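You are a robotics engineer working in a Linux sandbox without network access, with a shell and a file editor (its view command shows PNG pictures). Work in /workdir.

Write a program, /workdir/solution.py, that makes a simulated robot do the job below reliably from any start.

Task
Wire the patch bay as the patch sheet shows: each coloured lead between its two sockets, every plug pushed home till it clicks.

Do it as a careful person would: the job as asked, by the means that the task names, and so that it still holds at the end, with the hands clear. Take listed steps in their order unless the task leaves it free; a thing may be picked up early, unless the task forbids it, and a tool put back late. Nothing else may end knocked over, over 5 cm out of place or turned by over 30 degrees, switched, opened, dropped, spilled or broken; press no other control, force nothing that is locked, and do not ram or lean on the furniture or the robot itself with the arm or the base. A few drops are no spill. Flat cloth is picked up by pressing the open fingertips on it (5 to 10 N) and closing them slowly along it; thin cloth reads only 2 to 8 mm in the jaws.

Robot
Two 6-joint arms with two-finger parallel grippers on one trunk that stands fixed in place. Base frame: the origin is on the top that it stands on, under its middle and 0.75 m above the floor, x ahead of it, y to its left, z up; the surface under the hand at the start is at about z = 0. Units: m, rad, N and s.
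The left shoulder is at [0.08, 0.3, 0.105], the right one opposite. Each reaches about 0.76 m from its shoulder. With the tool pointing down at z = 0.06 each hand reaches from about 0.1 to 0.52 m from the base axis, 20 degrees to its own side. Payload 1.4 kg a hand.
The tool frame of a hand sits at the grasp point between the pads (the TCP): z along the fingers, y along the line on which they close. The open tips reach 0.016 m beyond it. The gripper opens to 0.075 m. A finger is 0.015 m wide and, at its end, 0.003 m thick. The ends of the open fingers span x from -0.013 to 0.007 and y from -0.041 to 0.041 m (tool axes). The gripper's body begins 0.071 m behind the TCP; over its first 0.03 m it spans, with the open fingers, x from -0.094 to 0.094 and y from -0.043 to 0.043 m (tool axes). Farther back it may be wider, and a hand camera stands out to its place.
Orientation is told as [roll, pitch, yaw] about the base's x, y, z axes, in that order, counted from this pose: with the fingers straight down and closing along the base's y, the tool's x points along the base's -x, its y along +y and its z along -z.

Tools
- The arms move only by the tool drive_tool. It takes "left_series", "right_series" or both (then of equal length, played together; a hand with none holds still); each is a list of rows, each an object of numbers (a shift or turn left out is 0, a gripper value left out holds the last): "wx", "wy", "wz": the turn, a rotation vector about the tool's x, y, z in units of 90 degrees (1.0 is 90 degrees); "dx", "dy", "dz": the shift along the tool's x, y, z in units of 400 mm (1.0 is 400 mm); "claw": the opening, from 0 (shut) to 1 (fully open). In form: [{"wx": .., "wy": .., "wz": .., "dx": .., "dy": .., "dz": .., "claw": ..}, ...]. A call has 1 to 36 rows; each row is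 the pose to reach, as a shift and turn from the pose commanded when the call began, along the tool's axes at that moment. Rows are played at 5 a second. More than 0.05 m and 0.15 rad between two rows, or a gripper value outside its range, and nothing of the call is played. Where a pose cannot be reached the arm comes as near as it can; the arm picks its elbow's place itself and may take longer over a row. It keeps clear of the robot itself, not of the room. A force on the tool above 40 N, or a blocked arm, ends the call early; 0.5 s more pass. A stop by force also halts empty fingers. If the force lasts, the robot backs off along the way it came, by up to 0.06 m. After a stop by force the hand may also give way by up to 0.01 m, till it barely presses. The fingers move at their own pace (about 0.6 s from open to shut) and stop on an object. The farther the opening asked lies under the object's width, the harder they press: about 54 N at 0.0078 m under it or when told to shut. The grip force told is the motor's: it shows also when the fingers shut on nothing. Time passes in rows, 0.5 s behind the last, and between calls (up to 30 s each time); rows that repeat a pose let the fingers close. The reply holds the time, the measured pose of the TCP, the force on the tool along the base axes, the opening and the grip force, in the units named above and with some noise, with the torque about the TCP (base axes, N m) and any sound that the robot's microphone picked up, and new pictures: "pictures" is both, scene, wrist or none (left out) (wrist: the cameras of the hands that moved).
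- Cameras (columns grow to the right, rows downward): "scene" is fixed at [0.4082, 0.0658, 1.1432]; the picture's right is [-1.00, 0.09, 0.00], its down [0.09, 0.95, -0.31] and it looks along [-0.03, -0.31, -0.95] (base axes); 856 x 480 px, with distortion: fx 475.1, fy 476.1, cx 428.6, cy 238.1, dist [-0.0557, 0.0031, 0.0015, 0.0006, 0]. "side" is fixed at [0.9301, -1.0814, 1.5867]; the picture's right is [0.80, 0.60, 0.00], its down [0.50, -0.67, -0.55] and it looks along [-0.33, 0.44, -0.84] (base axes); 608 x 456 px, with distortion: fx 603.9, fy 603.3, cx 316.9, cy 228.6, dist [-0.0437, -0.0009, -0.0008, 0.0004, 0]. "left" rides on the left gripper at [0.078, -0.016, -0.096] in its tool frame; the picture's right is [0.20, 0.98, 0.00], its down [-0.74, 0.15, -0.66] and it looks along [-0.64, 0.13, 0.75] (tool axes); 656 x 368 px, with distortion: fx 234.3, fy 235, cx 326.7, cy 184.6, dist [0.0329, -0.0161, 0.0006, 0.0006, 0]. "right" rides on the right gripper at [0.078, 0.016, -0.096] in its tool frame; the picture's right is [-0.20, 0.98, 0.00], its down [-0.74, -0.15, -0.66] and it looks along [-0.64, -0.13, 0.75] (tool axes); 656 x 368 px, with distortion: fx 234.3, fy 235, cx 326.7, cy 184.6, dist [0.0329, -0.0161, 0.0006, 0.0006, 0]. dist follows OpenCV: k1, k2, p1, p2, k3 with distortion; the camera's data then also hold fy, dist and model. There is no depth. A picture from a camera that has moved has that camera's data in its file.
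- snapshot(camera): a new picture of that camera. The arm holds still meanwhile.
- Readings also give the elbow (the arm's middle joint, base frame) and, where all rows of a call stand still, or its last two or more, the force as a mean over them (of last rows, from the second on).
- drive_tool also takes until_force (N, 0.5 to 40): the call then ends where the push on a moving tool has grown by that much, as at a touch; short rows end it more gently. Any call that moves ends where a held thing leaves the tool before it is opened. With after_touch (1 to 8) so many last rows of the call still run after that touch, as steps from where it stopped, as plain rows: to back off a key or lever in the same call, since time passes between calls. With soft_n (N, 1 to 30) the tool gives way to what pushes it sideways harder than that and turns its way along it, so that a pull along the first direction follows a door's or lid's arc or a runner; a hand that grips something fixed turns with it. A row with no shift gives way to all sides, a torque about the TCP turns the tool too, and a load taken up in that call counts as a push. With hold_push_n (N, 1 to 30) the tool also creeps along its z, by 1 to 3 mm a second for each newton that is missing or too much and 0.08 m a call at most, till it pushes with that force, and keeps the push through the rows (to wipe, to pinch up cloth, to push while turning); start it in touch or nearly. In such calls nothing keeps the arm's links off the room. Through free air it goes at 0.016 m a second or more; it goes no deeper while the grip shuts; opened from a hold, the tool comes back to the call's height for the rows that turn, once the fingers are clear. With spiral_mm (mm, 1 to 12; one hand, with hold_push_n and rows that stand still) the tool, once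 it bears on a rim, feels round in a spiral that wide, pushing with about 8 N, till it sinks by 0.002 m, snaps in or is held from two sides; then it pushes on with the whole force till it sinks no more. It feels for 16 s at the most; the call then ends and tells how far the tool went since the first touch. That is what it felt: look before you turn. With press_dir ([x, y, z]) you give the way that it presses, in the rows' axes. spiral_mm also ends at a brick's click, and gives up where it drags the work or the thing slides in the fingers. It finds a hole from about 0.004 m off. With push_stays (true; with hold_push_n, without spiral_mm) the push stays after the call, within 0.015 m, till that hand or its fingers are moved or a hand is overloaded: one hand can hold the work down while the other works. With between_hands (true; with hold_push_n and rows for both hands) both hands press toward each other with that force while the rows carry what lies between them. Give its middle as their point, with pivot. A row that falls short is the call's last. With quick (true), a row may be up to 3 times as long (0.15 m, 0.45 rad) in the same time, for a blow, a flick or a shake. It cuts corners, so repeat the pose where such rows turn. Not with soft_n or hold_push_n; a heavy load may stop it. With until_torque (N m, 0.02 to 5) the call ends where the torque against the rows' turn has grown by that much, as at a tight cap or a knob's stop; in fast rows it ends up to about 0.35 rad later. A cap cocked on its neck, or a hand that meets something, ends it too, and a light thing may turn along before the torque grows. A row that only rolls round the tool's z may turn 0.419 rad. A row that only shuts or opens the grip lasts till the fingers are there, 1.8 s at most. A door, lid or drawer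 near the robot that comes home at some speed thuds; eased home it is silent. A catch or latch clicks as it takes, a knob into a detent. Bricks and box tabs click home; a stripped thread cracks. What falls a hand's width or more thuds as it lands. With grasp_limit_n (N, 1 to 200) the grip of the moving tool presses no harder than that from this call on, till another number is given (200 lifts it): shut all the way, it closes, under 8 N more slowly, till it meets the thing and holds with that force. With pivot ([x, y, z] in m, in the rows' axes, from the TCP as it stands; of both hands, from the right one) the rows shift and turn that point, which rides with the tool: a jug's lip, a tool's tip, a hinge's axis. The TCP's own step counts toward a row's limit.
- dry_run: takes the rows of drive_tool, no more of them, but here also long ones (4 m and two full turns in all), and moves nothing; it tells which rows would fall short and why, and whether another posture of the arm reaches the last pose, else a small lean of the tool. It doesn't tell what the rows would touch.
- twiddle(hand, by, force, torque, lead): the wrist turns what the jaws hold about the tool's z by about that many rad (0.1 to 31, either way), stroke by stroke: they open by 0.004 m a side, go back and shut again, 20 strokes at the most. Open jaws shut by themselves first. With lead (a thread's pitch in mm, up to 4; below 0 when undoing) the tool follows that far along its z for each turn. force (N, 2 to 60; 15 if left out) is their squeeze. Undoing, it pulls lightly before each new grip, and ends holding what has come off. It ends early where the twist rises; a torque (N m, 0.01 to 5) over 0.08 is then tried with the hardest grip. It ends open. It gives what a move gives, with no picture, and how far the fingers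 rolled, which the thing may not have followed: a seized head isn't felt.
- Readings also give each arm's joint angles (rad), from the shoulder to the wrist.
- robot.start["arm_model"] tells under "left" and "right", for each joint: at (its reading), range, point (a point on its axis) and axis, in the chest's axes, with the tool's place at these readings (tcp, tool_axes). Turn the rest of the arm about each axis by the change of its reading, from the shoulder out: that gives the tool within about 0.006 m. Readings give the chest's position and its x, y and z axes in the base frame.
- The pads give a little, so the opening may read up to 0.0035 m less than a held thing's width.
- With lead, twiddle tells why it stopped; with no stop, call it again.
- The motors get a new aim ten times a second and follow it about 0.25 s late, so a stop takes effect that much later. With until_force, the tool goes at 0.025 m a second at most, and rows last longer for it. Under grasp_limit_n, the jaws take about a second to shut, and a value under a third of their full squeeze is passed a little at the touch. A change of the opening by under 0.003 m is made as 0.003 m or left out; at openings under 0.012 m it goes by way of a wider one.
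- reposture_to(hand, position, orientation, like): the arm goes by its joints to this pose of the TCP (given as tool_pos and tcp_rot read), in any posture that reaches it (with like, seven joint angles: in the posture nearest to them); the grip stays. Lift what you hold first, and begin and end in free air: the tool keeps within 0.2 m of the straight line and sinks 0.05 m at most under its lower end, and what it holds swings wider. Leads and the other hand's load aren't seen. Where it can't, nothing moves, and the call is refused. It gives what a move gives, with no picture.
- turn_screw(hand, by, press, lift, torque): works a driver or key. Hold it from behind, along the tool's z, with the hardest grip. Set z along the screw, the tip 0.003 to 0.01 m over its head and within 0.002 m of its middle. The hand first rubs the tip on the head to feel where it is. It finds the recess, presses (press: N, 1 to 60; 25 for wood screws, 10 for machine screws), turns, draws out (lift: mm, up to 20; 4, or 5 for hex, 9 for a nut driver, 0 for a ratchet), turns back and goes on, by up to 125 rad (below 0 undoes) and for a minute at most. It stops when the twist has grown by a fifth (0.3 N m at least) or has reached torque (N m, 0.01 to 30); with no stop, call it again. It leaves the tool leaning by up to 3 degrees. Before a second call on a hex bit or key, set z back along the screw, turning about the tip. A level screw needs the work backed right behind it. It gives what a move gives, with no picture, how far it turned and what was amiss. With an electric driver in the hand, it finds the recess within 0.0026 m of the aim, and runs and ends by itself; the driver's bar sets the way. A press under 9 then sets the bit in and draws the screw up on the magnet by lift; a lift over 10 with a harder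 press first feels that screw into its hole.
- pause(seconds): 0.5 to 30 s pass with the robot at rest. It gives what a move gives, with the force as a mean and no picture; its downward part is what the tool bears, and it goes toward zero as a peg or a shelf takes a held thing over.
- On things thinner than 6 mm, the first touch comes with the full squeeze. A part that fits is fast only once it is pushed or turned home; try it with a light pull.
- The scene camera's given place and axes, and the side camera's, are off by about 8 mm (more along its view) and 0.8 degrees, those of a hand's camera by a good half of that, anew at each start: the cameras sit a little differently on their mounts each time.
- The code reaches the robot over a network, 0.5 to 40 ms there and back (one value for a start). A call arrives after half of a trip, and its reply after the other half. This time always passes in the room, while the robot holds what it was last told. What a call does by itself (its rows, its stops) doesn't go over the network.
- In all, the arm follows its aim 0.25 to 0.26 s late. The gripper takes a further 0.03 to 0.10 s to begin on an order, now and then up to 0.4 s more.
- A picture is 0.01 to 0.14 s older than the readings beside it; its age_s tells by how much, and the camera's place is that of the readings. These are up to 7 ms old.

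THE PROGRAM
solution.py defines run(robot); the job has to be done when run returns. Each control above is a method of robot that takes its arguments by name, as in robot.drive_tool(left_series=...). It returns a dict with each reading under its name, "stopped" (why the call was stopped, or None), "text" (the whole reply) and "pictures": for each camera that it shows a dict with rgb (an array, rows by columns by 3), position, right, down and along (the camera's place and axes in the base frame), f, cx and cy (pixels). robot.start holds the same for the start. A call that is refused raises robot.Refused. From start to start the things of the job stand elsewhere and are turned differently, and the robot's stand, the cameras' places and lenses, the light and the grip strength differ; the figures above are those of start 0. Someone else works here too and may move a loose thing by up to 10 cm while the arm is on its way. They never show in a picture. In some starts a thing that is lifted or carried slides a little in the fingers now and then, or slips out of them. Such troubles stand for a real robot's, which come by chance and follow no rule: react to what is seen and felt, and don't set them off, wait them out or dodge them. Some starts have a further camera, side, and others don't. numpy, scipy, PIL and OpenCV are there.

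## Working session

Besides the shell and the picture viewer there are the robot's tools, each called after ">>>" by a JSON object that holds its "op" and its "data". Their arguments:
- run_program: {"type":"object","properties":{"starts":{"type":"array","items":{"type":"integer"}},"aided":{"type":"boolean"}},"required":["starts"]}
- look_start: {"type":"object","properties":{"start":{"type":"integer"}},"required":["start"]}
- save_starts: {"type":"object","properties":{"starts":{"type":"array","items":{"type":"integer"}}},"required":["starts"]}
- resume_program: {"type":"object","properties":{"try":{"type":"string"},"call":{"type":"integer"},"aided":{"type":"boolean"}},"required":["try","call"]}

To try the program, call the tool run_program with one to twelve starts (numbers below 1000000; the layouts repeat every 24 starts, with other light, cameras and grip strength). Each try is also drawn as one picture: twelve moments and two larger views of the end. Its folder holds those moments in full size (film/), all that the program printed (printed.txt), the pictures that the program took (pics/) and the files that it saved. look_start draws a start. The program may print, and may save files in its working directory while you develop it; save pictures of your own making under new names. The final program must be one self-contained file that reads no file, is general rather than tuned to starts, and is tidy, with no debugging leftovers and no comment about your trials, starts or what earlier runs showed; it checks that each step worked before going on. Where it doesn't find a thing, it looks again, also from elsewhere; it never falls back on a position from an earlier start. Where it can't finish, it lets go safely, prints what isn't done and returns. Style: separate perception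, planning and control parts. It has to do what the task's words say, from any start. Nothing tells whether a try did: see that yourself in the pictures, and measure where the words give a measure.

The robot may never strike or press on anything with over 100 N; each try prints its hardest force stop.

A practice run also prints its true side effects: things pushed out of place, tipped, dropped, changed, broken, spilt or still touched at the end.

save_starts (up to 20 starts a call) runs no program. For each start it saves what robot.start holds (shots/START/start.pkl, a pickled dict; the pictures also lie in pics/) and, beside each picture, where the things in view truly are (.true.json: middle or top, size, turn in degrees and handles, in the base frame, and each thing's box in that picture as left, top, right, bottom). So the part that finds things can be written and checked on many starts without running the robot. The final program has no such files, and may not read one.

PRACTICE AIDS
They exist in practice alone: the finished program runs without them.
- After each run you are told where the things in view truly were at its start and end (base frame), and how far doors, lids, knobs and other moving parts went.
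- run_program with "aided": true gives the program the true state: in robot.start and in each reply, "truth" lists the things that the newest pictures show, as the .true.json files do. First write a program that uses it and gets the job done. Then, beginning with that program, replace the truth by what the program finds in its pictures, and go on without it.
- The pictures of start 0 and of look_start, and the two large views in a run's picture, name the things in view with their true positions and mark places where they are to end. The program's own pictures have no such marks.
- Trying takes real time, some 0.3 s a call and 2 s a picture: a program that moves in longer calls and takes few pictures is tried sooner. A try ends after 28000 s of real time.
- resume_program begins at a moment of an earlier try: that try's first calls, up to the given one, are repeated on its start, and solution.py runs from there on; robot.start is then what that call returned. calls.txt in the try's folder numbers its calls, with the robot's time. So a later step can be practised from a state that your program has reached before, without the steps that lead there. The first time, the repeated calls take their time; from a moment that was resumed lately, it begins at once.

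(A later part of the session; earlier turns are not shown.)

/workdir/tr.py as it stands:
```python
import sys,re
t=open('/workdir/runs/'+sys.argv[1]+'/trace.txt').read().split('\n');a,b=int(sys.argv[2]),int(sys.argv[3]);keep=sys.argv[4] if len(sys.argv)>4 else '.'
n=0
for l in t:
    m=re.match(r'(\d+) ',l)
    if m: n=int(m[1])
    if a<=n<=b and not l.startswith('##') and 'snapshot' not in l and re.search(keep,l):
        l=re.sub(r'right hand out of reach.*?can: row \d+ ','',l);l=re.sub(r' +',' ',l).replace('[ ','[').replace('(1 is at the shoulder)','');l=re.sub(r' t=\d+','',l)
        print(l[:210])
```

```bash
cd /workdir; python3 tr.py 036_start17 165 190 | cut -c1-230; echo; python3 tr.py 036_start19 12 37 | cut -c1-230
```

```text
165 press.take_boot p=[310 -270 106] -44/15/0 e=[1 1 2] w=24.4 
 seated_plug orange [308 -270 67]/2 1.01 err [-1.4 -1.3 2.0] tip [-1.6 -0.8 2.0] 1deg; T:[271 -312 66]/1 [309 -269 65]/1
166 press.take_boot p=[308 -272 104] -44/15/0 e=[1 1 1] w=24.4 
167 press.take_boot p=[308 -272 104] -44/15/0 e=[2 1 -0] w=24.4 
168 press.take_boot p=[308 -272 105] -44/15/0 e=[1 1 1] w=6.5 
 < take_boot True
169 press.bear_down p=[307 -271 105] -44/15/0 e=[8 1 13] w=6.5 
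170 press.bear_down p=[307 -271 103] -44/15/0 e=[19 2 22] w=6.5 
171 press.bear_down p=[305 -271 93] -44/14/-0 e=[25 3 21] w=6.5 heard: snap
172 press.bear_down p=[308 -271 93] -44/14/-0 e=[2 -0 1] w=6.5 
173 press.bear_down p=[307 -270 93] -44/14/-0 e=[2 1 1] w=24.4 
174 press.withdraw p=[262 -228 150] -44/33/-0 e=[-2 1 -2] w=24.4 
 < press True
175 finish.leave p=[258 -221 227] -20/33/0 e=[1 1 -3] w=24.4 
176 p=[258 -221 227] -20/33/0 e=[1 1 -3] w=24.4 
CHECKPOINT 3 call 176
 lying_plugs white [270 -440 7]/90 0.85 err [58.7 -334.6 0.2] tip [58.2 -348.1 0.2] 20deg; [107 -296 7]/90 0.81 err [-103.8 -191.4 0.2] tip [-90.2 -156.4 0.2] 58deg; T:[211 -105 7]/90 [205 -58 7]/90
 lying_plugs white [129 -26 7]/90 0.74 err [-76.4 32.4 0.2] tip [-76.1 24.5 0.2] 12deg; T:[211 -105 7]/90 [205 -58 7]/90
 lying_plugs white [350 -647 7]/90 0.82 err [139.3 -542.4 0.2] tip [153.5 -567.3 0.2] 44deg; [208 -443 7]/90 0.82 err [-3.1 -338.4 0.2] tip [-18.6 -374.9 0.2] 62deg; T:[211 -105 7]/90 [205 -58 7]/90
178 take.find_lead p=[277 -440 109] -15/1/1 e=[3 1 3] w=75.0 
179 take.find_lead p=[277 -440 109] -15/1/1 e=[3 1 3] w=75.0 
 lying_plugs white [229 -404 7]/90 0.65 err [18.0 -298.7 0.2] tip [-4.7 -268.8 0.2] 58deg; [266 -434 7]/90 0.64 err [55.4 -328.6 0.2] tip [55.1 -321.2 0.2] 11deg; T:[211 -105 7]/90 [205 -58 7]/90
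180 take.find_lead p=[167 -310 259] 1/50/-2 e=[2 1 -3] w=75.0 (row 11: joint 4 at its end ; short by 0.007 m and 0.017 rad)
181 take.find_lead p=[167 -310 259] 2/50/-2 e=[2 1 -3] w=75.0 
 lying_plugs white T:[211 -105 7]/90 [205 -58 7]/90
182 take.find_lead p=[176 -307 261] 1/56/-1 e=[0 1 -1] w=75.0 (row 2: the arm can't take that pose from this posture; short by 0.031 m and 0.035 rad)
183 take.find_lead p=[176 -307 261] 1/56/-1 e=[0 1 -1] w=75.0 
 lying_plugs white T:[211 -105 7]/90 [205 -58 7]/90
184 take.find_lead p=[360 -633 107] -15/10/-0 e=[-1 3 -0] w=75.0 
185 take.find_lead p=[360 -633 107] -15/10/-0 e=[-1 3 -0] w=75.0 
 lying_plugs white [449 -561 7]/90 0.64 err [238.0 -456.0 0.2] tip [270.5 -412.5 0.2] 90deg; [453 -602 7]/90 0.62 err [241.7 -496.7 0.2] tip [242.6 -481.7 0.2] 23deg; T:[211 -105 7]/90 [205 -58 7]/90
186 take.find_lead p=[220 -435 109] -15/1/0 e=[2 1 3] w=75.0 
187 take.find_lead p=[220 -435 109] -15/1/0 e=[2 1 3] w=75.0 
 lying_plugs white [79 -578 7]/90 0.84 err [-132.0 -473.0 0.2] tip [-157.2 -442.1 0.2] 62deg; [73 -589 7]/90 0.78 err [-137.8 -484.0 0.2] tip [-123.4 -509.0 0.2] 44deg; T:[211 -105 7]/90 [205 -58 7]/90
188 take.find_lead p=[164 -584 107] -60/0/0 e=[1 2 2] w=75.0 
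189 take.find_lead p=[164 -584 106] -60/0/0 e=[1 2 1] w=75.0 
 lying_plugs white [169 -518 7]/90 0.83 err [-41.5 -413.4 0.2] tip [-43.1 -406.6 0.2] 10deg; [160 -523 7]/90 0.82 err [-51.3 -417.9 0.2] tip [-49.0 -426.6 0.2] 13deg; T:[211 -105 7]/90 [205 -58 7]/90
 < find_lead ((P([79.0 -578.0 7.2] [0.34 0.94 0. ] 0.84), P([169.5 -518.4 7.2] [0.95 0.32 0. ] 0.83)), )

 lying_plugs blue [150 24 7]/90 0.92 err [7.5 3.2 0.2] tip [7.5 3.4 0.2] 0deg; [148 -11 7]/90 0.85 err [6.1 3.5 0.2] tip [6.1 3.6 1.5] 2deg; T:[142 -14 7]/88 [143 21 7]/90
13 take.find_lead p=[172 21 108] 74/0/-0 e=[2 -2 3] w=74.9 
14 take.find_lead p=[171 22 108] 75/0/-0 e=[1 -1 3] w=74.9 
 lying_plugs blue [141 -13 7]/90 0.99 err [-1.4 1.2 0.2] tip [-1.3 1.8 1.5] 2deg; [143 23 7]/90 0.90 err [-0.3 2.0 0.2] tip [-0.1 3.1 0.2] 2deg; T:[142 -14 7]/88 [143 21 7]/90
 < find_lead ((P([140.6 -12.8 7.2] [-0.98 0.21 0. ] 0.99), P([142.7 23.0 7.2] [-0.99 0.13 0. ] 0.90)), )
15 take.pinch p=[154 -14 66] -12/-34/0 e=[-2 2 -1] w=28.4 
16 take.pinch p=[156 -15 30] -12/-34/0 e=[0 1 0] w=28.4 
 lying_plugs blue [141 -14 7]/90 0.94 err [-1.5 0.1 0.2] tip [-1.5 0.3 1.5] 2deg; T:[142 -14 7]/88 [143 21 7]/90
17 take.pinch p=[155 -16 7] -11/-34/0 e=[0 1 2] w=28.4 
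18 take.pinch p=[155 -18 7] -11/-34/-0 e=[-1 -0 2] w=13.0 
 < pinch (P([8.0 0.0 20.1] [0.83 0. 0.56] 0.00), (P([140.5 -13.9 7.2] [-0.98 0.2 0. ] 0.94), -0.0150, -11.2951, -34.0000), 1)
19 take.drag p=[212 34 19] -10/-35/-0 e=[-4 -0 9] w=13.0 
20 take.drag p=[213 32 13] -10/-35/-0 e=[-3 -2 4] w=28.8 
 < drag P([197.3 36.7 7.2] [-0.98 0.18 0. ] 0.00)
21 take.pinch p=[212 32 26] -11/-34/-0 e=[0 -2 -3] w=28.8 
 lying_plugs blue [194 42 7]/90 0.84 err [-1.4 1.1 0.2] tip [-1.4 1.9 0.2] 1deg; [192 24 7]/90 0.76 err [-1.6 0.8 0.2] tip [-1.8 0.2 2.9] 4deg; T:[194 23 7]/86 [195 41 7]/90
22 take.pinch p=[209 45 9] -2/-32/1 e=[1 1 4] w=28.8 
23 take.pinch p=[209 44 9] -2/-32/0 e=[1 1 3] w=12.6 
 < pinch (P([8.9 -0.0 20.1] [0.84 -0. 0.54] 0.00), (P([193.6 42.1 7.2] [-1. 0.04 0. ] 0.84), -0.0150, -2.2491, -32.5000), 1)
24 take.lift p=[215 107 82] -10/57/0 e=[-0 1 -2] w=12.6 
 held th=57 [10.2 0.2 21.9] 0.49 tip [215.7 108.0 26.2] lean 1.0 err [-0.6 0.3 -0.3] tip [-1.6 1.3 -0.3] 2deg n 0 fix [0.0 0.0 0.0] T:[184 38 19]/63 [216 107 65]/2
25 take.lift p=[223 106 382] -22/68/34 e=[2 2 -2] w=12.6 
 < lift P([10.2 0.2 21.9] [0.84 0.01 0.55] 0.49)
 < take P([10.2 0.2 21.9] [0.84 0.01 0.55] 0.49)
26 bring.land p=[272 -382 387] -44/57/1 e=[-3 1 -4] w=12.6 
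27 bring.land p=[274 -382 135] -44/56/-0 e=[-1 -0 -1] w=12.6 
28 bring.land p=[266 -394 112] -44/57/-1 e=[-3 2 -1] w=12.6 
 held th=59 [10.4 0.7 22.1] 0.96 tip [265.7 -392.7 55.4] lean 2.4 err [-0.8 0.6 -0.2] tip [-0.9 -0.2 -0.2] 1deg n 3 fix [0.0 0.9 -0.7] T:[263 -441 38]/23 [268 -394 94]/3
 standing_plugs blue [287 -412 81]/24 0.63 err [18.6 -18.5 -12.5] tip [13.7 -5.9 -9.4] 21deg; [276 -401 80]/27 0.52 err [7.8 -7.1 -14.1] tip [1.4 7.0 -10.0] 24deg; T:[263 -441 38]/23 [268 -394 94]/3
 < find_standing None
 < land (P([10.4 0.7 22.1] [0.86 -0.01 0.52] 0.96), None)
29 bring p=[266 -393 388] -44/58/0 e=[-2 2 -2] w=12.6 
30 bring.land p=[274 -381 390] -44/58/-0 e=[-1 0 -1] w=12.6 
31 bring.land p=[274 -379 136] -44/59/-0 e=[-1 2 -0] w=12.6 
32 bring.land p=[268 -393 112] -44/59/-0 e=[-0 2 -1] w=12.6 
 held th=60 [10.3 0.5 22.0] 0.95 tip [268.0 -392.0 55.8] lean 1.9 err [-0.8 1.6 0.2] tip [-1.6 1.5 0.3] 1deg n 3 fix [-0.2 1.4 -0.3] T:[239 -451 37]/16 [270 -394 94]/1
 standing_plugs blue [293 -416 82]/20 0.63 err [22.6 -21.5 -11.7] tip [18.2 -9.7 -9.4] 19deg; [282 -408 84]/18 0.60 err [12.2 -14.3 -10.1] tip [5.6 -5.6 -8.3] 17deg; T:[239 -451 37]/16 [270 -394 94]/1
 < find_standing None
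 < land (P([10.3 0.5 22.0] [0.87 -0.01 0.5 ] 0.95), None)
33 bring p=[268 -394 388] -43/60/-1 e=[-0 1 -3] w=12.6 
34 bring.land p=[274 -380 389] -44/60/-0 e=[-0 1 -2] w=12.6 
35 bring.land p=[274 -380 137] -44/60/-0 e=[-0 1 1] w=12.6 
36 bring.land p=[269 -395 114] -44/60/0 e=[0 -0 1] w=12.6 
 held th=61 [10.1 0.2 22.2] 0.94 tip [270.1 -395.3 58.2] lean 1.1 err [-0.3 0.1 -0.3] tip [-0.4 0.2 -0.3] 0deg n 2 fix [0.3 0.7 -0.3] T:[260 -442 79]/30 [271 -396 97]/1
 standing_plugs blue [282 -409 82]/20 0.62 err [10.7 -13.0 -14.8] tip [3.5 -2.4 -12.4] 19deg; [266 -385 80]/25 0.45 err [-5.0 10.9 -17.0] tip [-9.3 25.7 -13.5] 24deg; T:[260 -442 79]/30 [271 -396 97]/1
 < find_standing None
 < land (P([10.1 0.2 22.2] [0.88 0. 0.48] 0.94), None)
37 bring p=[270 -395 386] -44/61/-0 e=[1 -1 -4] w=12.6 
```

```bash
cd /workdir; python3 tr.py 036_start11 150 339 '<|lying|TROU' | grep -v 'take_boot\|align\|push_in\|seat\|press' | cut -c1-200 | head -90
```

```text
 lying_plugs orange [293 106 7]/90 0.80 err [-1.4 -0.1 0.2] tip [-1.3 0.2 0.2] 0deg; [306 80 7]/90 0.74 err [22.6 -12.6 0.2] tip [22.8 -12.1 0.2] 1deg; T:[283 93 7]/90 [294 106 7]/90
 lying_plugs orange [284 94 7]/90 0.92 err [1.4 1.4 0.2] tip [1.4 1.3 0.2] 0deg; [295 106 7]/90 0.78 err [0.7 -0.0 0.2] tip [0.3 -1.7 0.2] 2deg; T:[283 93 7]/90 [294 106 7]/90
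 < find_lead ((P([282.7 93.0 7.2] [-0.87 0.49 0. ] 0.95)), )
 lying_plugs orange [286 91 7]/90 0.76 err [2.8 -2.1 0.2] tip [1.5 -4.6 0.2] 4deg; T:[283 93 7]/90 [294 106 7]/90
 < pinch (None, (P([285.8 90.9 7.2] [-0.91 0.42 0. ] 0.76), -0.0150, -24.7375, -31.0000), 1)
 lying_plugs orange [286 93 7]/90 0.87 err [2.3 -2.2 0.2] tip [2.3 -2.2 0.2] 0deg; [295 110 7]/90 0.82 err [0.3 -4.4 0.2] tip [-0.7 -8.6 0.2] 7deg; T:[284 95 7]/90 [295 114 7]/90
 lying_plugs orange [286 94 7]/90 0.87 err [2.1 -1.4 0.2] tip [1.9 -1.7 0.2] 1deg; [296 112 7]/90 0.84 err [1.1 -2.2 0.2] tip [0.6 -3.8 0.2] 3deg; T:[284 95 7]/90 [295 114 7]/90
 < find_lead ((P([286.1 93.6 7.2] [-0.87 0.49 0. ] 0.87), P([296.1 111.8 7.2] [-0.97 0.25 0. ] 0.84)), )
 lying_plugs orange [285 96 7]/90 0.73 err [1.5 0.9 0.2] tip [1.3 0.6 0.2] 1deg; [296 114 7]/90 0.72 err [0.9 -0.4 0.2] tip [1.4 1.2 0.2] 3deg; T:[284 95 7]/90 [295 114 7]/90
 < pinch (P([55.5 0.0 7.9] [1. 0. -0.02] 0.00), (P([295.9 113.6 7.2] [-0.94 0.33 0. ] 0.72), -0.0600, -19.5447, 1.0000), -1)
 < drag P([183.8 92.7 7.2] [-0.98 0.18 -0. ] 0.00)
 lying_plugs orange [188 70 7]/90 0.87 err [3.4 -4.2 0.2] tip [3.2 -4.6 0.2] 1deg; [189 90 7]/90 0.79 err [4.5 -1.4 0.2] tip [6.3 5.0 0.2] 10deg; T:[185 74 7]/90 [185 91 7]/90
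 lying_plugs orange [315 73 7]/90 0.96 err [130.4 -1.1 0.2] tip [126.3 -16.7 0.2] 24deg; [317 26 7]/90 0.94 err [132.5 -48.4 0.2] tip [128.3 -65.1 0.2] 26deg; T:[185 74 7]/90 [185 91 7]/90
 lying_plugs orange [186 91 7]/90 0.73 err [0.7 0.2 0.2] tip [0.9 0.8 0.2] 1deg; [186 74 7]/90 0.70 err [1.1 -0.1 0.2] tip [1.1 -0.0 0.2] 0deg; T:[185 74 7]/90 [185 91 7]/90
 lying_plugs orange [187 74 7]/90 0.92 err [2.2 0.1 0.2] tip [2.2 0.0 0.2] 0deg; [187 92 7]/90 0.79 err [1.7 1.2 0.2] tip [1.8 1.9 0.2] 1deg; T:[185 74 7]/90 [185 91 7]/90
 lying_plugs orange [224 82 7]/90 0.49 err [38.6 7.8 0.2] tip [34.9 -3.5 0.2] 18deg; [300 21 7]/90 0.47 err [115.3 -53.2 0.2] tip [118.4 -44.8 0.2] 13deg; T:[185 74 7]/90 [185 91 7]/90
 lying_plugs orange [188 78 7]/90 0.78 err [2.8 3.5 0.2] tip [3.8 5.4 0.2] 3deg; [187 94 7]/90 0.72 err [2.1 3.1 0.2] tip [2.4 4.5 0.2] 2deg; T:[185 74 7]/90 [185 91 7]/90
 < find_lead ((P([187.2 74.1 7.2] [-0.89 0.45 0. ] 0.92), P([187.1 94.1 7.2] [-0.97 0.23 0. ] 0.72)), )
 lying_plugs orange [187 91 7]/90 0.71 err [1.5 0.4 0.2] tip [1.4 -0.3 0.2] 1deg; [187 74 7]/90 0.69 err [2.3 0.4 0.2] tip [1.8 -0.7 0.2] 2deg; T:[185 74 7]/90 [185 91 7]/90
 < pinch (P([44.9 -0.0 45.1] [0.83 -0. 0.56] 0.00), (P([186.5 91.4 7.2] [-0.98 0.17 0. ] 0.71), -0.0600, -18.9528, -34.0000), -1)
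 < drag P([184.3 21.4 7.2] [-0.94 0.34 0. ] 0.00)
 lying_plugs orange [187 20 7]/90 0.77 err [5.3 -2.4 0.2] tip [6.8 1.1 0.2] 6deg; [178 3 7]/90 0.77 err [5.0 -5.7 0.2] tip [5.4 -5.1 0.2] 1deg; T:[173 9 7]/90 [182 22 7]/90
 lying_plugs orange [315 73 7]/90 0.96 err [133.4 50.9 0.2] tip [131.1 39.6 0.2] 17deg; [317 26 7]/90 0.94 err [135.5 3.6 0.2] tip [133.2 -8.7 0.2] 19deg; T:[173 9 7]/90 [182 22 7]/90
 lying_plugs orange [209 15 7]/90 0.65 err [27.3 -6.9 0.2] tip [26.6 -8.6 0.2] 3deg; [230 1 7]/90 0.51 err [48.2 -20.6 0.2] tip [47.6 -22.5 0.2] 3deg; T:[173 9 7]/90 [182 22 7]/90
 lying_plugs orange [308 -62 7]/90 0.53 err [126.2 -84.1 0.2] tip [128.3 -66.5 0.2] 27deg; T:[173 9 7]/90 [182 22 7]/90
 lying_plugs orange [183 23 7]/90 0.79 err [0.6 1.2 0.2] tip [0.8 1.9 0.2] 1deg; [173 9 7]/90 0.73 err [0.1 -0.4 0.2] tip [-0.0 -0.6 0.2] 0deg; T:[173 9 7]/90 [182 22 7]/90
 lying_plugs orange [175 12 7]/90 0.83 err [2.0 2.7 0.2] tip [2.1 2.8 0.2] 0deg; [182 22 7]/90 0.77 err [0.1 0.3 0.2] tip [-0.1 -0.4 0.2] 1deg; T:[173 9 7]/90 [182 22 7]/90
 lying_plugs orange [282 -72 7]/90 0.53 err [108.6 -81.0 0.2] tip [103.2 -113.7 0.2] 51deg; T:[173 9 7]/90 [182 22 7]/90
 lying_plugs orange [175 12 7]/90 0.77 err [2.4 2.8 0.2] tip [3.0 3.7 0.2] 2deg; [184 26 7]/90 0.73 err [2.1 4.4 0.2] tip [3.4 7.4 0.2] 5deg; T:[173 9 7]/90 [182 22 7]/90
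 < find_lead ((P([175.0 11.7 7.2] [-0.82 0.58 0. ] 0.83)), )
 lying_plugs orange [175 10 7]/90 0.70 err [2.3 0.6 0.2] tip [1.8 -0.2 0.2] 1deg; [208 -9 7]/90 0.61 err [34.7 -18.0 0.2] tip [35.7 -16.6 0.2] 3deg; T:[173 9 7]/90 [182 22 7]/90
 < pinch (P([8.4 0.0 21.0] [0.81 -0. 0.58] 0.00), (P([175.3 9.6 7.2] [-0.83 0.55 0. ] 0.70), -0.0150, -33.6797, -34.0000), 1)
 < lift P([7.4 -0.5 25.2] [0.81 -0.01 0.59] 0.95)
 < take P([7.4 -0.5 25.2] [0.81 -0.01 0.59] 0.95)
 < find_standing P([327.5 -277.0 83.0] [-0.1 -0.03 -0.99] 1.29)
 < land (P([7.0 -0.7 26.1] [0.83 0.01 0.56] 0.99), P([327.5 -277.0 83.0] [-0.1 -0.03 -0.99] 1.29))
 < find_standing P([325.0 -274.1 83.4] [-0.11 -0.07 -0.99] 1.24)
 < take_upright P([7.6 -0.0 16.7] [0.79 -0. 0.61] 0.00)
 lying_plugs white [312 -100 7]/90 1.01 err [26.7 -5.0 0.2] tip [26.7 -4.6 0.2] 1deg; T:[285 -95 7]/90 [287 -79 7]/90
 lying_plugs white [293 -32 7]/90 1.07 err [6.5 46.6 0.2] tip [6.1 60.5 0.2] 21deg; [285 -79 7]/90 1.02 err [-1.8 -0.1 0.2] tip [-1.5 17.1 0.2] 26deg; T:[285 -95 7]/90 [287 -79 7]/90
 lying_plugs white [288 -79 7]/90 1.00 err [1.1 0.1 0.2] tip [0.8 1.6 0.2] 2deg; [312 -97 7]/90 0.93 err [26.6 -2.0 0.2] tip [26.6 -1.7 0.2] 0deg; T:[285 -95 7]/90 [287 -79 7]/90
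 lying_plugs white [289 -79 7]/90 1.04 err [1.7 0.1 0.2] tip [1.4 1.7 0.2] 2deg; [287 -94 7]/90 0.98 err [1.5 0.8 0.2] tip [1.6 2.1 0.2] 2deg; T:[285 -95 7]/90 [287 -79 7]/90
 lying_plugs white [285 -95 7]/90 1.02 err [-0.0 -0.1 0.2] tip [-0.1 -1.1 0.2] 2deg; [312 -74 7]/90 0.94 err [25.4 5.2 0.2] tip [25.6 3.9 0.2] 2deg; T:[285 -95 7]/90 [287 -79 7]/90
 < find_lead ((P([288.7 -78.9 7.2] [-0.99 -0.17 0. ] 1.04)), )
 lying_plugs white [289 -80 7]/90 0.89 err [1.8 -0.6 0.2] tip [1.8 -0.6 0.2] 0deg; [278 -90 7]/90 0.79 err [-6.7 5.1 0.2] tip [-4.9 14.5 0.2] 14deg; T:[285 -95 7]/90 [287 -79 7]/90
 < pinch (None, (P([288.8 -79.6 7.2] [-0.98 -0.21 0. ] 0.89), -0.0150, 12.0824, -23.0000), 1)
 lying_plugs white [287 -101 7]/90 1.09 err [1.4 -0.4 0.2] tip [1.5 1.3 0.2] 3deg; T:[286 -101 7]/90 [287 -80 7]/90
 lying_plugs white [293 -32 7]/90 1.07 err [6.5 47.6 0.2] tip [6.1 61.5 0.2] 21deg; [285 -79 7]/90 1.02 err [-1.8 0.9 0.2] tip [-1.5 18.1 0.2] 26deg; T:[286 -101 7]/90 [287 -80 7]/90
 lying_plugs white [286 -100 7]/90 1.05 err [-0.4 1.5 0.2] tip [-0.3 2.8 0.2] 2deg; [287 -79 7]/90 0.97 err [-0.3 0.7 0.2] tip [-0.5 1.9 0.2] 2deg; T:[286 -101 7]/90 [287 -80 7]/90
 < find_lead ((P([285.6 -99.5 7.2] [-1. 0.07 0. ] 1.05), P([286.7 -79.3 7.2] [-0.98 -0.18 0. ] 0.97)), )
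 lying_plugs white [287 -101 7]/90 1.02 err [1.1 -0.2 0.2] tip [1.1 -0.1 0.2] 0deg; [288 -81 7]/90 1.01 err [1.4 -0.6 0.2] tip [1.4 -0.7 0.2] 0deg; T:[286 -101 7]/90 [287 -80 7]/90
 < pinch (P([54.0 -0.0 30.7] [0.95 -0. 0.33] 0.00), (P([287.1 -101.2 7.2] [-1. 0.04 0. ] 1.02), -0.0600, -2.1984, -19.0000), 1)
 < drag P([260.7 -79.3 7.2] [-0.99 0.17 -0. ] 0.00)
 lying_plugs white [264 -77 7]/90 1.00 err [3.7 4.4 0.2] tip [4.5 8.5 0.2] 6deg; [294 -63 7]/90 0.95 err [26.4 3.3 0.2] tip [26.7 1.0 0.2] 3deg; T:[260 -81 7]/90 [268 -66 7]/90
 lying_plugs white [293 -62 7]/90 0.98 err [25.0 3.7 0.2] tip [25.0 3.8 0.2] 0deg; [297 -145 7]/90 0.87 err [37.3 -64.4 0.2] tip [37.8 -58.0 0.2] 10deg; T:[260 -81 7]/90 [268 -66 7]/90
 < find_lead ((P([293.0 -62.3 7.2] [0.99 0.12 0. ] 0.98), P([297.3 -145.4 7.2] [1. 0.01 0. ] 0.87)), )
 lying_plugs white [269 -64 7]/90 1.07 err [0.7 1.8 0.2] tip [0.6 2.4 0.2] 1deg; [261 -80 7]/90 0.78 err [1.1 1.5 0.2] tip [1.2 2.0 0.2] 1deg; T:[260 -81 7]/90 [268 -66 7]/90
 < pinch (None, (P([293.0 -62.3 7.2] [0.99 0.12 0. ] 0.98), -0.0150, 178.1723, -34.0000), 1)
 lying_plugs white [262 -77 7]/90 0.97 err [2.2 4.2 0.2] tip [2.5 5.8 0.2] 2deg; [270 -65 7]/90 0.96 err [1.7 0.9 0.2] tip [1.6 1.4 0.2] 1deg; T:[260 -81 7]/90 [268 -66 7]/90
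 lying_plugs white [293 -63 7]/90 0.96 err [25.1 3.0 0.2] tip [25.2 2.8 0.2] 0deg; [297 -146 7]/90 0.88 err [37.1 -64.8 0.2] tip [37.6 -58.3 0.2] 10deg; T:[260 -81 7]/90 [268 -66 7]/90
 < find_lead ((P([293.1 -63.0 7.2] [0.99 0.12 0. ] 0.96), P([297.1 -145.8 7.2] [1. 0.01 0. ] 0.88)), )
 lying_plugs white [304 -167 7]/90 0.77 err [44.4 -86.4 0.2] tip [75.4 -130.3 0.2] 88deg; [271 -183 7]/90 0.75 err [11.5 -101.5 0.2] tip [11.6 -100.8 0.2] 1deg; T:[260 -81 7]/90 [268 -66 7]/90
 < pinch (None, (P([265.4 -146.0 7.2] [1. -0.04 0. ] 0.72), -0.0600, 177.9087, -34.0000), -1)
 lying_plugs white [264 -77 7]/90 0.97 err [3.6 4.3 0.2] tip [4.6 8.6 0.2] 6deg; [295 -63 7]/90 0.93 err [26.7 3.2 0.2] tip [27.0 -0.3 0.2] 5deg; T:[260 -81 7]/90 [268 -66 7]/90
 lying_plugs white [294 -63 7]/90 0.97 err [26.1 3.0 0.2] tip [26.2 2.8 0.2] 0deg; [298 -146 7]/90 0.87 err [37.8 -64.8 0.2] tip [38.2 -58.4 0.2] 10deg; T:[260 -81 7]/90 [268 -66 7]/90
 < find_lead ((P([294.1 -63.0 7.2] [0.99 0.12 0. ] 0.97), P([297.8 -145.8 7.2] [1. 0.01 0. ] 0.87)), )
 lying_plugs white [269 -64 7]/90 0.95 err [0.6 2.2 0.2] tip [0.5 3.2 0.2] 1deg; [280 -83 7]/90 0.76 err [20.0 -1.5 0.2] tip [19.9 -1.9 0.2] 1deg; T:[260 -81 7]/90 [268 -66 7]/90
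 lying_plugs white [260 -78 7]/90 1.01 err [0.3 2.6 0.2] tip [0.3 2.6 0.2] 0deg; [286 -61 7]/90 0.85 err [18.4 5.0 0.2] tip [18.4 5.6 0.2] 1deg; T:[260 -81 7]/90 [268 -66 7]/90
 lying_plugs white [268 -64 7]/90 1.00 err [0.3 2.0 0.2] tip [0.3 2.3 0.2] 0deg; [262 -75 7]/90 0.79 err [1.7 5.8 0.2] tip [3.7 13.3 0.2] 12deg; T:[260 -81 7]/90 [268 -66 7]/90
 < pinch (None, (P([286.4 -61.0 7.2] [0.99 0.14 0. ] 0.85), -0.0150, 178.8932, -34.0000), 1)
 lying_plugs white [263 -77 7]/90 0.99 err [3.3 4.2 0.2] tip [4.0 7.7 0.2] 5deg; [270 -65 7]/90 0.96 err [1.6 0.8 0.2] tip [1.6 1.3 0.2] 1deg; T:[260 -81 7]/90 [268 -66 7]/90
 lying_plugs white [294 -64 7]/90 0.97 err [25.5 2.1 0.2] tip [25.5 1.9 0.2] 0deg; [298 -147 7]/90 0.86 err [37.8 -65.9 0.2] tip [38.3 -59.9 0.2] 9deg; T:[260 -81 7]/90 [268 -66 7]/90
 < find_lead ((P([293.5 -63.9 7.2] [0.99 0.12 0. ] 0.97), P([297.8 -146.9 7.2] [1. -0. 0.] 0.86)), )
 lying_plugs white [268 -64 7]/90 1.04 err [0.5 2.0 0.2] tip [0.4 2.5 0.2] 1deg; [261 -80 7]/90 0.82 err [1.1 1.4 0.2] tip [1.1 1.3 0.2] 0deg; T:[260 -81 7]/90 [268 -66 7]/90
 < pinch (None, (P([293.5 -63.9 7.2] [0.99 0.12 0. ] 0.97), -0.0150, 177.6730, -34.0000), 1)
 lying_plugs white [263 -77 7]/90 1.00 err [3.5 4.4 0.2] tip [4.4 8.6 0.2] 6deg; [270 -65 7]/90 0.97 err [1.7 0.9 0.2] tip [1.6 1.4 0.2] 1deg; T:[260 -81 7]/90 [268 -66 7]/90
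 lying_plugs white [295 -63 7]/90 0.93 err [26.8 2.9 0.2] tip [26.8 2.8 0.2] 0deg; [308 -146 7]/90 0.81 err [48.0 -65.4 0.2] tip [47.5 -71.6 0.2] 9deg; T:[260 -81 7]/90 [268 -66 7]/90
 < find_lead ((P([294.8 -63.1 7.2] [0.99 0.12 0. ] 0.93), P([308.0 -146.4 7.2] [-1. -0.01 0. ] 0.81)), )
 lying_plugs white [312 -147 7]/90 0.79 err [52.4 -66.4 0.2] tip [52.9 -60.3 0.2] 9deg; [310 -147 7]/90 0.77 err [50.3 -66.4 0.2] tip [49.8 -72.1 0.2] 8deg; T:[260 -81 7]/90 [268 -66 7]/90
 < pinch (None, (P([310.3 -147.4 7.2] [-1. 0.01 0. ] 0.77), -0.0600, -0.5030, -19.0000), -1)
 lying_plugs white [264 -77 7]/90 0.98 err [3.6 4.4 0.2] tip [4.5 8.6 0.2] 6deg; [295 -63 7]/90 0.93 err [26.8 3.2 0.2] tip [27.1 -0.4 0.2] 5deg; T:[260 -81 7]/90 [268 -66 7]/90
 lying_plugs white [294 -63 7]/90 0.98 err [26.2 2.9 0.2] tip [26.3 2.7 0.2] 0deg; [299 -146 7]/90 0.83 err [38.6 -65.2 0.2] tip [39.1 -59.1 0.2] 9deg; T:[260 -81 7]/90 [268 -66 7]/90
 < find_lead ((P([294.2 -63.1 7.2] [0.99 0.12 0. ] 0.98), P([298.6 -146.2 7.2] [1. 0. 0.] 0.83)), )
 lying_plugs white [269 -64 7]/90 1.06 err [0.7 2.0 0.2] tip [0.6 2.3 0.2] 0deg; [261 -80 7]/90 0.86 err [1.2 1.3 0.2] tip [1.2 1.3 0.2] 0deg; T:[260 -81 7]/90 [268 -66 7]/90
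 < pinch (None, (P([294.2 -63.1 7.2] [0.99 0.12 0. ] 0.98), -0.0150, 177.7047, -34.0000), 1)
 lying_plugs white [263 -77 7]/90 0.99 err [3.0 4.4 0.2] tip [3.7 7.8 0.2] 5deg; [270 -65 7]/90 0.97 err [1.6 0.8 0.2] tip [1.6 1.2 0.2] 1deg; T:[260 -81 7]/90 [268 -66 7]/90
 lying_plugs white [295 -62 7]/90 0.89 err [27.2 3.5 0.2] tip [27.2 3.5 0.2] 0deg; [302 -146 7]/90 0.82 err [41.9 -64.7 0.2] tip [42.4 -57.7 0.2] 10deg; T:[260 -81 7]/90 [268 -66 7]/90
 < find_lead ((P([295.2 -62.5 7.2] [0.99 0.12 0. ] 0.89), P([301.9 -145.7 7.2] [1. 0.02 0. ] 0.82)), )
 lying_plugs white [269 -64 7]/90 1.05 err [0.7 1.8 0.2] tip [0.6 2.3 0.2] 1deg; [261 -80 7]/90 0.77 err [1.2 1.1 0.2] tip [1.3 1.5 0.2] 0deg; T:[260 -81 7]/90 [268 -66 7]/90
 < pinch (None, (P([295.2 -62.5 7.2] [0.99 0.12 0. ] 0.89), -0.0150, 177.9332, -34.0000), 1)
```

```bash
cd /workdir; python3 tr.py 036_start23 235 360 '<|lying|TROU|held' | grep -v 'take_boot\|align\|push_in\|seat\|press' | cut -c1-220 | head -70
```

```text
 lying_plugs purple [314 -651 7]/90 0.88 err [2.7 0.0 -1.8] tip [2.4 0.3 -5.2] 5deg; [304 -619 7]/90 0.88 err [2.7 1.6 0.2] tip [2.6 1.0 2.2] 3deg; T:[311 -651 9]/95 [301 -621 7]/87
 lying_plugs purple [311 -652 7]/90 1.01 err [0.1 -0.5 -1.8] tip [1.4 -3.0 -5.2] 6deg; [300 -622 7]/90 0.93 err [-0.9 -0.7 0.2] tip [-1.4 -3.8 2.2] 6deg; T:[311 -651 9]/95 [301 -621 7]/87
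 < find_lead ((P([311.1 -651.5 7.2] [-0.84 -0.55 0. ] 1.01), P([300.1 -621.7 7.2] [-1. 0.09 0. ] 0.93)), )
 lying_plugs purple [300 -621 7]/90 0.96 err [-1.3 0.1 0.2] tip [-1.5 -0.6 2.2] 3deg; [311 -651 7]/90 0.89 err [-0.2 0.4 -1.8] tip [-0.3 0.3 -5.2] 5deg; T:[311 -651 9]/95 [301 -621 7]/87
 < pinch (P([71.6 0.0 50.1] [0.89 0. 0.45] 0.00), (P([310.8 -650.6 7.2] [-0.87 -0.49 0. ] 0.89), -0.0850, 38.0241, -27.0000), 1)
 < drag P([337.2 -661.5 7.2] [-0.77 -0.64 -0. ] 0.00)
 lying_plugs purple [356 -650 7]/90 0.73 err [26.3 6.8 -1.8] tip [32.7 -9.6 -5.2] 27deg; [342 -636 7]/90 0.72 err [22.0 -6.7 0.2] tip [17.8 -23.0 2.2] 25deg; T:[330 -657 9]/95 [320 -629 7]/87
 lying_plugs purple [303 -619 7]/90 0.87 err [-17.0 9.7 0.2] tip [-16.5 14.6 2.2] 8deg; [314 -651 7]/90 0.87 err [-15.9 6.4 -1.8] tip [-18.1 9.8 -5.2] 8deg; T:[330 -657 9]/95 [320 -629 7]/87
 lying_plugs purple [330 -658 7]/90 1.05 err [-0.4 -0.7 -1.8] tip [0.0 -1.7 -5.2] 5deg; [319 -628 7]/90 0.84 err [-0.9 0.6 0.2] tip [-0.9 0.3 2.2] 3deg; T:[330 -657 9]/95 [320 -629 7]/87
 < find_lead ((P([329.6 -657.7 7.2] [-0.81 -0.58 0. ] 1.05), P([319.1 -628.4 7.2] [-1. 0.03 0. ] 0.84)), )
 lying_plugs purple [331 -657 7]/90 0.92 err [0.6 -0.0 -1.8] tip [0.2 0.3 -5.2] 5deg; [320 -628 7]/90 0.90 err [-0.1 0.7 0.2] tip [-0.1 -0.2 2.2] 3deg; T:[330 -657 9]/95 [320 -629 7]/87
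 < pinch (P([72.0 0.0 49.9] [0.89 0. 0.45] 0.00), (P([330.6 -657.0 7.2] [-0.84 -0.55 0. ] 0.92), -0.0850, 42.2506, -27.0000), 1)
 < drag P([340.1 -679.4 7.2] [-0.64 -0.76 -0. ] 0.00)
 lying_plugs purple [320 -641 7]/90 0.90 err [2.3 1.5 0.2] tip [2.3 1.0 2.2] 3deg; [335 -670 7]/90 0.82 err [2.8 3.8 -1.8] tip [5.5 1.1 -4.5] 7deg; T:[332 -674 9]/94 [318 -643 7]/87
 lying_plugs purple [332 -675 7]/90 1.05 err [0.2 -1.2 -1.8] tip [0.7 -1.8 -4.5] 4deg; [317 -643 7]/90 1.04 err [-0.8 -0.3 0.2] tip [-0.9 0.0 2.2] 3deg; T:[332 -674 9]/94 [318 -643 7]/87
 < find_lead ((P([332.2 -675.2 7.2] [-0.72 -0.7 0. ] 1.05), P([317.2 -643.3 7.2] [-1. -0.04 0. ] 1.04)), )
 lying_plugs purple [333 -673 7]/90 0.93 err [0.5 0.7 -1.8] tip [0.4 0.7 -4.5] 4deg; [317 -643 7]/90 0.88 err [-0.7 0.2 0.2] tip [-0.6 -1.3 2.2] 4deg; T:[332 -674 9]/94 [318 -643 7]/87
 < pinch (P([68.1 0.0 57.5] [0.84 0. 0.53] 0.00), (P([332.5 -673.3 7.2] [-0.73 -0.68 0. ] 0.93), -0.0850, 42.7499, -32.5000), 1)
 < drag P([318.5 -662.1 7.2] [-0.76 -0.64 0. ] 0.00)
 lying_plugs purple [312 -640 7]/90 0.92 err [2.3 1.2 -0.8] tip [2.2 1.2 1.9] 4deg; [378 -626 7]/90 0.79 err [52.0 44.7 0.2] tip [63.0 27.7 -0.5] 30deg; T:[326 -671 7]/91 [310 -641 8]/86
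 lying_plugs purple [303 -619 7]/90 0.87 err [-7.0 21.7 -0.8] tip [-6.8 31.9 1.9] 16deg; [314 -651 7]/90 0.87 err [4.1 -9.6 -0.8] tip [8.3 -23.6 1.9] 22deg; T:[326 -671 7]/91 [310 -641 8]/86
 lying_plugs purple [325 -672 7]/90 1.08 err [-0.8 -1.0 0.2] tip [-0.6 -1.3 -0.5] 1deg; [307 -641 7]/90 0.87 err [-2.8 0.2 -0.8] tip [-3.1 2.4 1.9] 5deg; T:[326 -671 7]/91 [310 -641 8]/86
 < find_lead ((P([325.2 -672.0 7.2] [-0.66 -0.75 0. ] 1.08), P([307.2 -640.8 7.2] [-1. -0.05 0. ] 0.87)), )
 lying_plugs purple [326 -670 7]/90 0.95 err [0.5 0.6 0.2] tip [0.3 0.8 -0.5] 1deg; [308 -641 7]/90 0.89 err [-1.5 0.3 -0.8] tip [-1.5 -0.6 1.9] 4deg; T:[326 -671 7]/91 [310 -641 8]/86
 < pinch (P([66.3 0.0 59.1] [0.83 0. 0.56] 0.00), (P([326.5 -670.4 7.2] [-0.67 -0.74 0. ] 0.95), -0.0850, 47.6037, -34.0000), 1)
 < drag P([321.9 -661.9 7.2] [-0.76 -0.65 -0. ] 0.00)
 lying_plugs purple [316 -639 7]/90 0.90 err [2.5 1.6 -0.8] tip [2.5 1.2 1.9] 4deg; [379 -623 7]/90 0.79 err [51.7 44.4 0.2] tip [60.0 32.8 -0.5] 21deg; T:[327 -667 7]/91 [313 -641 8]/86
 lying_plugs purple [303 -619 7]/90 0.87 err [-10.0 21.7 -0.8] tip [-9.8 32.6 1.9] 17deg; [314 -651 7]/90 0.87 err [1.1 -9.6 -0.8] tip [5.2 -23.0 1.9] 21deg; T:[327 -667 7]/91 [313 -641 8]/86
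 lying_plugs purple [326 -668 7]/90 1.06 err [-0.7 -1.5 0.2] tip [-0.7 -1.5 -0.5] 1deg; [310 -642 7]/90 0.83 err [-2.6 -1.0 -0.8] tip [-2.9 0.4 1.9] 5deg; T:[327 -667 7]/91 [313 -641 8]/86
 lying_plugs purple [325 -668 7]/90 1.04 err [-1.7 -1.0 0.2] tip [-1.4 -1.3 -0.5] 1deg; [310 -642 7]/90 1.00 err [-2.6 -1.3 -0.8] tip [-2.6 -1.7 1.9] 4deg; T:[327 -667 7]/91 [313 -641 8]/86
 < find_lead ((P([326.3 -668.5 7.2] [-0.69 -0.72 0. ] 1.06), P([310.4 -642.3 7.2] [-0.99 -0.13 0. ] 1.00)), )
 lying_plugs purple [313 -640 7]/90 0.94 err [0.4 0.5 -0.8] tip [0.3 0.0 1.9] 4deg; [328 -667 7]/90 0.89 err [0.7 0.1 0.2] tip [0.4 0.5 -0.5] 1deg; T:[327 -667 7]/91 [313 -641 8]/86
 < pinch (P([67.3 0.0 59.9] [0.83 0. 0.56] 0.00), (P([327.7 -666.9 7.2] [-0.7 -0.71 0. ] 0.89), -0.0850, 45.2401, -34.0000), 1)
 < drag P([321.3 -679.0 7.2] [-0.65 -0.76 -0. ] 0.00)
 lying_plugs purple [324 -676 7]/90 0.82 err [3.3 0.4 -0.8] tip [1.8 1.9 -2.1] 4deg; [307 -650 7]/90 0.78 err [1.7 2.0 -0.8] tip [1.8 1.1 1.9] 4deg; T:[321 -676 8]/92 [305 -652 8]/86
 lying_plugs purple [303 -619 7]/90 0.87 err [-2.0 32.7 -0.8] tip [-2.1 45.6 1.9] 20deg; [314 -651 7]/90 0.87 err [9.1 1.4 -0.8] tip [12.9 -10.0 1.9] 18deg; T:[321 -676 8]/92 [305 -652 8]/86
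 lying_plugs purple [321 -676 7]/90 1.04 err [0.1 -0.2 -0.8] tip [0.1 -0.3 -2.1] 2deg; [304 -651 7]/90 0.90 err [-0.7 1.0 -0.8] tip [-1.0 2.2 1.9] 4deg; T:[321 -676 8]/92 [305 -652 8]/86
 lying_plugs purple [319 -677 7]/90 1.05 err [-2.4 -1.3 -0.8] tip [-1.8 -1.9 -2.1] 2deg; [303 -653 7]/90 0.98 err [-1.7 -1.2 -0.8] tip [-1.6 -2.0 1.9] 4deg; T:[321 -676 8]/92 [305 -652 8]/86
 lying_plugs purple [321 -676 7]/90 0.90 err [0.4 -0.0 -0.8] tip [0.4 -0.0 -2.1] 2deg; [305 -652 7]/90 0.88 err [0.3 0.0 -0.8] tip [0.6 -2.0 1.9] 5deg; T:[321 -676 8]/92 [305 -652 8]/86
 lying_plugs purple [435 -589 7]/90 0.53 err [113.6 86.7 -0.8] tip [125.2 51.7 -2.1] 57deg; [435 -598 7]/90 0.53 err [114.2 78.4 -0.8] tip [92.6 88.5 -2.1] 36deg; T:[321 -676 8]/92 [305 -652 8]/86
 < find_lead ((P([318.6 -677.3 7.2] [-0.67 -0.74 0. ] 1.05)), )
 lying_plugs purple [321 -676 7]/90 1.07 err [0.2 -0.1 -0.8] tip [0.3 -0.2 -2.1] 2deg; [370 -634 7]/90 0.54 err [48.6 42.0 -0.8] tip [57.1 30.5 -2.1] 21deg; T:[321 -676 8]/92 [305 -652 8]/86
 < pinch (P([7.6 0.0 19.9] [0.83 -0. 0.56] 0.00), (P([321.2 -676.1 7.2] [-0.68 -0.73 0. ] 1.07), -0.0150, 47.1304, -34.0000), 1)
 held th=60 [4.7 0.0 20.9] 1.01 tip [334.2 -663.6 26.9] lean 5.4 err [-0.2 -0.9 -0.8] tip [4.0 1.2 -1.5] 7deg n 0 fix [0.0 0.0 0.0] T:[338 -663 66]/12 [331 -636 57]/27
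 < lift P([4.7 0.0 20.9] [0.87 0.03 0.5 ] 1.01)
 < take P([4.7 0.0 20.9] [0.87 0.03 0.5 ] 1.01)
 held th=64 [4.5 -0.8 20.9] 1.05 tip [267.3 -223.6 57.1] lean 3.6 err [0.4 -2.7 -0.5] tip [2.3 -4.2 -0.7] 4deg n 4 fix [0.6 1.1 -0.3] T:[268 -223 96]/7 [291 -204 85]/28
 < find_standing P([300.7 -211.9 82.8] [0.21 0.4 -0.89] 0.92)
 held th=66 [4.5 -0.9 21.1] 1.01 tip [268.9 -225.4 57.8] lean 2.4 err [0.5 -1.9 0.2] tip [1.6 -2.5 0.2] 2deg n 4 fix [1.0 -0.1 -0.3] T:[269 -225 96]/4 [293 -206 86]/28
 < find_standing P([293.0 -207.3 85.3] [0.35 0.28 -0.89] 0.86)
 held th=66 [4.4 -0.7 21.1] 1.02 tip [268.2 -224.4 57.0] lean 1.7 err [1.0 -2.2 -0.5] tip [1.1 -2.4 -0.5] 0deg n 4 fix [0.4 0.5 -0.1] T:[268 -223 96]/2 [292 -204 85]/27
 < find_standing P([291.8 -205.2 84.2] [0.34 0.27 -0.9 ] 0.94)
 < land (P([4.4 -0.7 21.1] [0.92 0.02 0.4 ] 1.02), P([291.8 -205.2 84.2] [0.34 0.27 -0.9 ] 0.94))
 held th=67 [4.7 -0.7 20.8] 1.03 tip [267.3 -226.1 52.6] lean 1.9 err [0.4 -1.8 0.0] tip [0.2 -2.1 0.0] 1deg n 4 fix [0.8 -0.3 0.2] T:[268 -225 91]/2 [291 -205 80]/27
 held th=67 [4.7 -0.6 20.8] 1.00 tip [269.0 -227.6 48.7] lean 1.1 err [-0.4 -1.9 0.2] tip [-0.6 -2.1 0.2] 0deg n 4 fix [0.4 -0.5 -0.3] T:[270 -226 87]/1 [295 -204 79]/31
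 held th=67 [4.7 -0.6 20.8] 1.00 tip [270.0 -227.0 48.2] lean 0.8 err [-0.5 -2.1 -0.3] tip [-0.6 -2.5 -0.3] 1deg n 4 fix [0.2 0.0 -0.1] T:[271 -225 87]/1 [296 -203 78]/32
 held th=67 [4.5 -0.9 20.7] 1.00 tip [270.7 -227.3 51.4] lean 0.6 err [0.1 -2.5 -0.1] tip [0.2 -2.8 -0.1] 0deg n 4 fix [0.3 0.9 -0.1] T:[271 -225 90]/1 [295 -203 82]/31
 held th=67 [4.6 -0.8 20.6] 0.99 tip [272.1 -226.9 49.8] lean 1.1 err [0.4 -2.5 0.3] tip [1.0 -2.9 0.2] 1deg n 4 fix [0.6 0.4 0.0] T:[272 -225 88]/2 [297 -203 81]/32
 held th=67 [4.7 -0.8 20.7] 0.99 tip [271.2 -228.4 48.5] lean 0.9 err [0.5 -2.0 0.0] tip [1.1 -2.5 0.0] 1deg n 4 fix [0.7 0.3 0.0] T:[271 -227 87]/2 [296 -205 79]/32
 < find_standing None
 < take_upright None
 < take_upright P([6.8 -0.0 16.8] [0.78 -0. 0.63] 0.00)
 < unplug P([6.8 -0.0 16.8] [0.78 -0. 0.63] 0.00)
 held th=51 [5.9 -1.0 18.6] 1.02 tip [270.9 -225.7 59.6] lean 0.2 err [0.0 -1.5 0.1] tip [-0.5 -1.2 0.1] 1deg n 3 fix [0.3 1.0 0.3] T:[271 -224 98]/1 [301 -219 99]/35
 < find_standing None
 < land (P([5.9 -1.0 18.6] [0.78 -0. 0.63] 1.02), None)
 held th=52 [5.8 -1.4 18.9] 0.98 tip [271.2 -223.8 58.1] lean 0.4 err [0.4 -1.6 -0.4] tip [0.7 -2.3 -0.4] 1deg n 3 fix [0.9 0.7 0.2] T:[271 -222 97]/1 [294 -237 98]/33
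 < find_standing None
 < land (P([5.8 -1.4 18.9] [0.78 -0.01 0.62] 0.98), None)
```

```bash
cd /workdir; grep -n 'find_lead p=\|take.lift\|bring.land' runs/036_start23/trace.txt | awk -F'[: ]' '{print $2,$3}' | tr '\n' ';' | tail -c 700; echo; grep -n 'find_lead p=' runs/036_start11/trace.txt | awk -F'[: ]' '{printf "%s ",$2}'
```

```text
29 take.lift;30 take.lift;31 bring.land;32 bring.land;33 bring.land;96 take.lift;97 take.lift;98 bring.land;99 bring.land;100 bring.land;153 take.lift;154 take.lift;155 bring.land;156 bring.land;157 bring.land;208 take.lift;209 take.lift;210 bring.land;211 bring.land;212 bring.land;318 take.lift;319 take.lift;320 bring.land;321 bring.land;322 bring.land;323 bring.land;324 bring.land;325 bring.land;326 bring.land;327 bring.land;328 bring.land;353 bring.land;354 bring.land;355 bring.land;357 bring.land;358 bring.land;359 bring.land;
```

```bash
cd /workdir; python3 tr.py 036_start23 250 320 'p=' | awk '{printf "%s:%s ",$1,$2}' | sed 's/take\.//g' | cut -c1-900; echo;  python3 tr.py 036_start11 105 290 'p=' | grep -v 'align\|press\|push\|seat' | awk '{printf "%s:%s ",$1,$2}' | sed 's/take\.//g' | cut -c1-2000
```

```text
250:press.withdraw 251:finish.leave 252:p=[258 254:find_lead 255:find_lead 256:pinch 257:pinch 258:pinch 259:pinch 260:drag 261:drag 262:rise 264:find_lead 265:find_lead 266:pinch 267:pinch 268:pinch 269:pinch 270:drag 271:drag 272:rise 274:find_lead 275:find_lead 276:pinch 277:pinch 278:pinch 279:pinch 280:drag 281:drag 282:rise 284:find_lead 285:find_lead 286:pinch 287:pinch 288:pinch 289:pinch 290:drag 291:drag 292:rise 294:find_lead 295:find_lead 296:find_lead 297:find_lead 298:pinch 299:pinch 300:pinch 301:pinch 302:drag 303:drag 304:rise 306:find_lead 307:find_lead 308:find_lead 309:find_lead 310:find_lead 311:find_lead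 312:find_lead 313:find_lead 314:pinch 315:pinch 316:pinch 317:pinch 318:lift 319:lift 320:bring.land 

115:finish.leave 116:p=[280 118:find_lead 119:find_lead 120:find_lead 121:find_lead 122:pinch 123:pinch 124:pinch 125:pinch 126:drag 127:drag 128:rise 130:find_lead 131:find_lead 132:find_lead 133:find_lead 134:find_lead 135:find_lead 136:find_lead 137:find_lead 138:pinch 139:pinch 140:pinch 141:pinch 142:pinch 143:pinch.rise 145:find_lead 146:find_lead 147:find_lead 148:find_lead 149:find_lead 150:find_lead 151:find_lead 152:find_lead 153:pinch 154:pinch 155:pinch 156:pinch 157:pinch 158:pinch.rise 160:find_lead 161:find_lead 162:pinch 163:pinch 164:pinch 165:pinch 166:drag 167:drag 168:rise 170:find_lead 171:find_lead 172:find_lead 173:find_lead 174:find_lead 175:find_lead 176:find_lead 177:find_lead 178:pinch 179:pinch 180:pinch 181:pinch 182:drag 183:drag 184:rise 186:find_lead 187:find_lead 188:find_lead 189:find_lead 190:find_lead 191:find_lead 192:find_lead 193:find_lead 194:find_lead 195:find_lead 196:find_lead 197:find_lead 198:pinch 199:pinch 200:pinch 201:pinch 202:pinch 203:lift 204:lift 205:bring.land 206:bring.land 207:bring.land 218:bring.back_off 219:bring.take_upright 220:bring.take_upright 221:bring.take_upright 222:bring.draw_out 223:bring.finish 232:finish.withdraw 242:finish.leave 243:p=[259 245:find_lead 246:find_lead 247:find_lead 248:find_lead 249:find_lead 250:find_lead 251:pinch 252:pinch 253:pinch 254:pinch 255:pinch 256:pinch.rise 258:find_lead 259:find_lead 260:pinch 261:pinch 262:pinch 263:pinch 264:drag 265:drag 266:rise 268:find_lead 269:find_lead 270:pinch 271:pinch 272:pinch.rise 274:find_lead 275:find_lead 276:pinch 277:pinch 278:pinch 279:pinch 280:pinch 281:pinch 282:pinch.rise 284:find_lead 285:find_lead 286:pinch 287:pinch 288:pinch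 289:pinch 290:pinch.rise 
```

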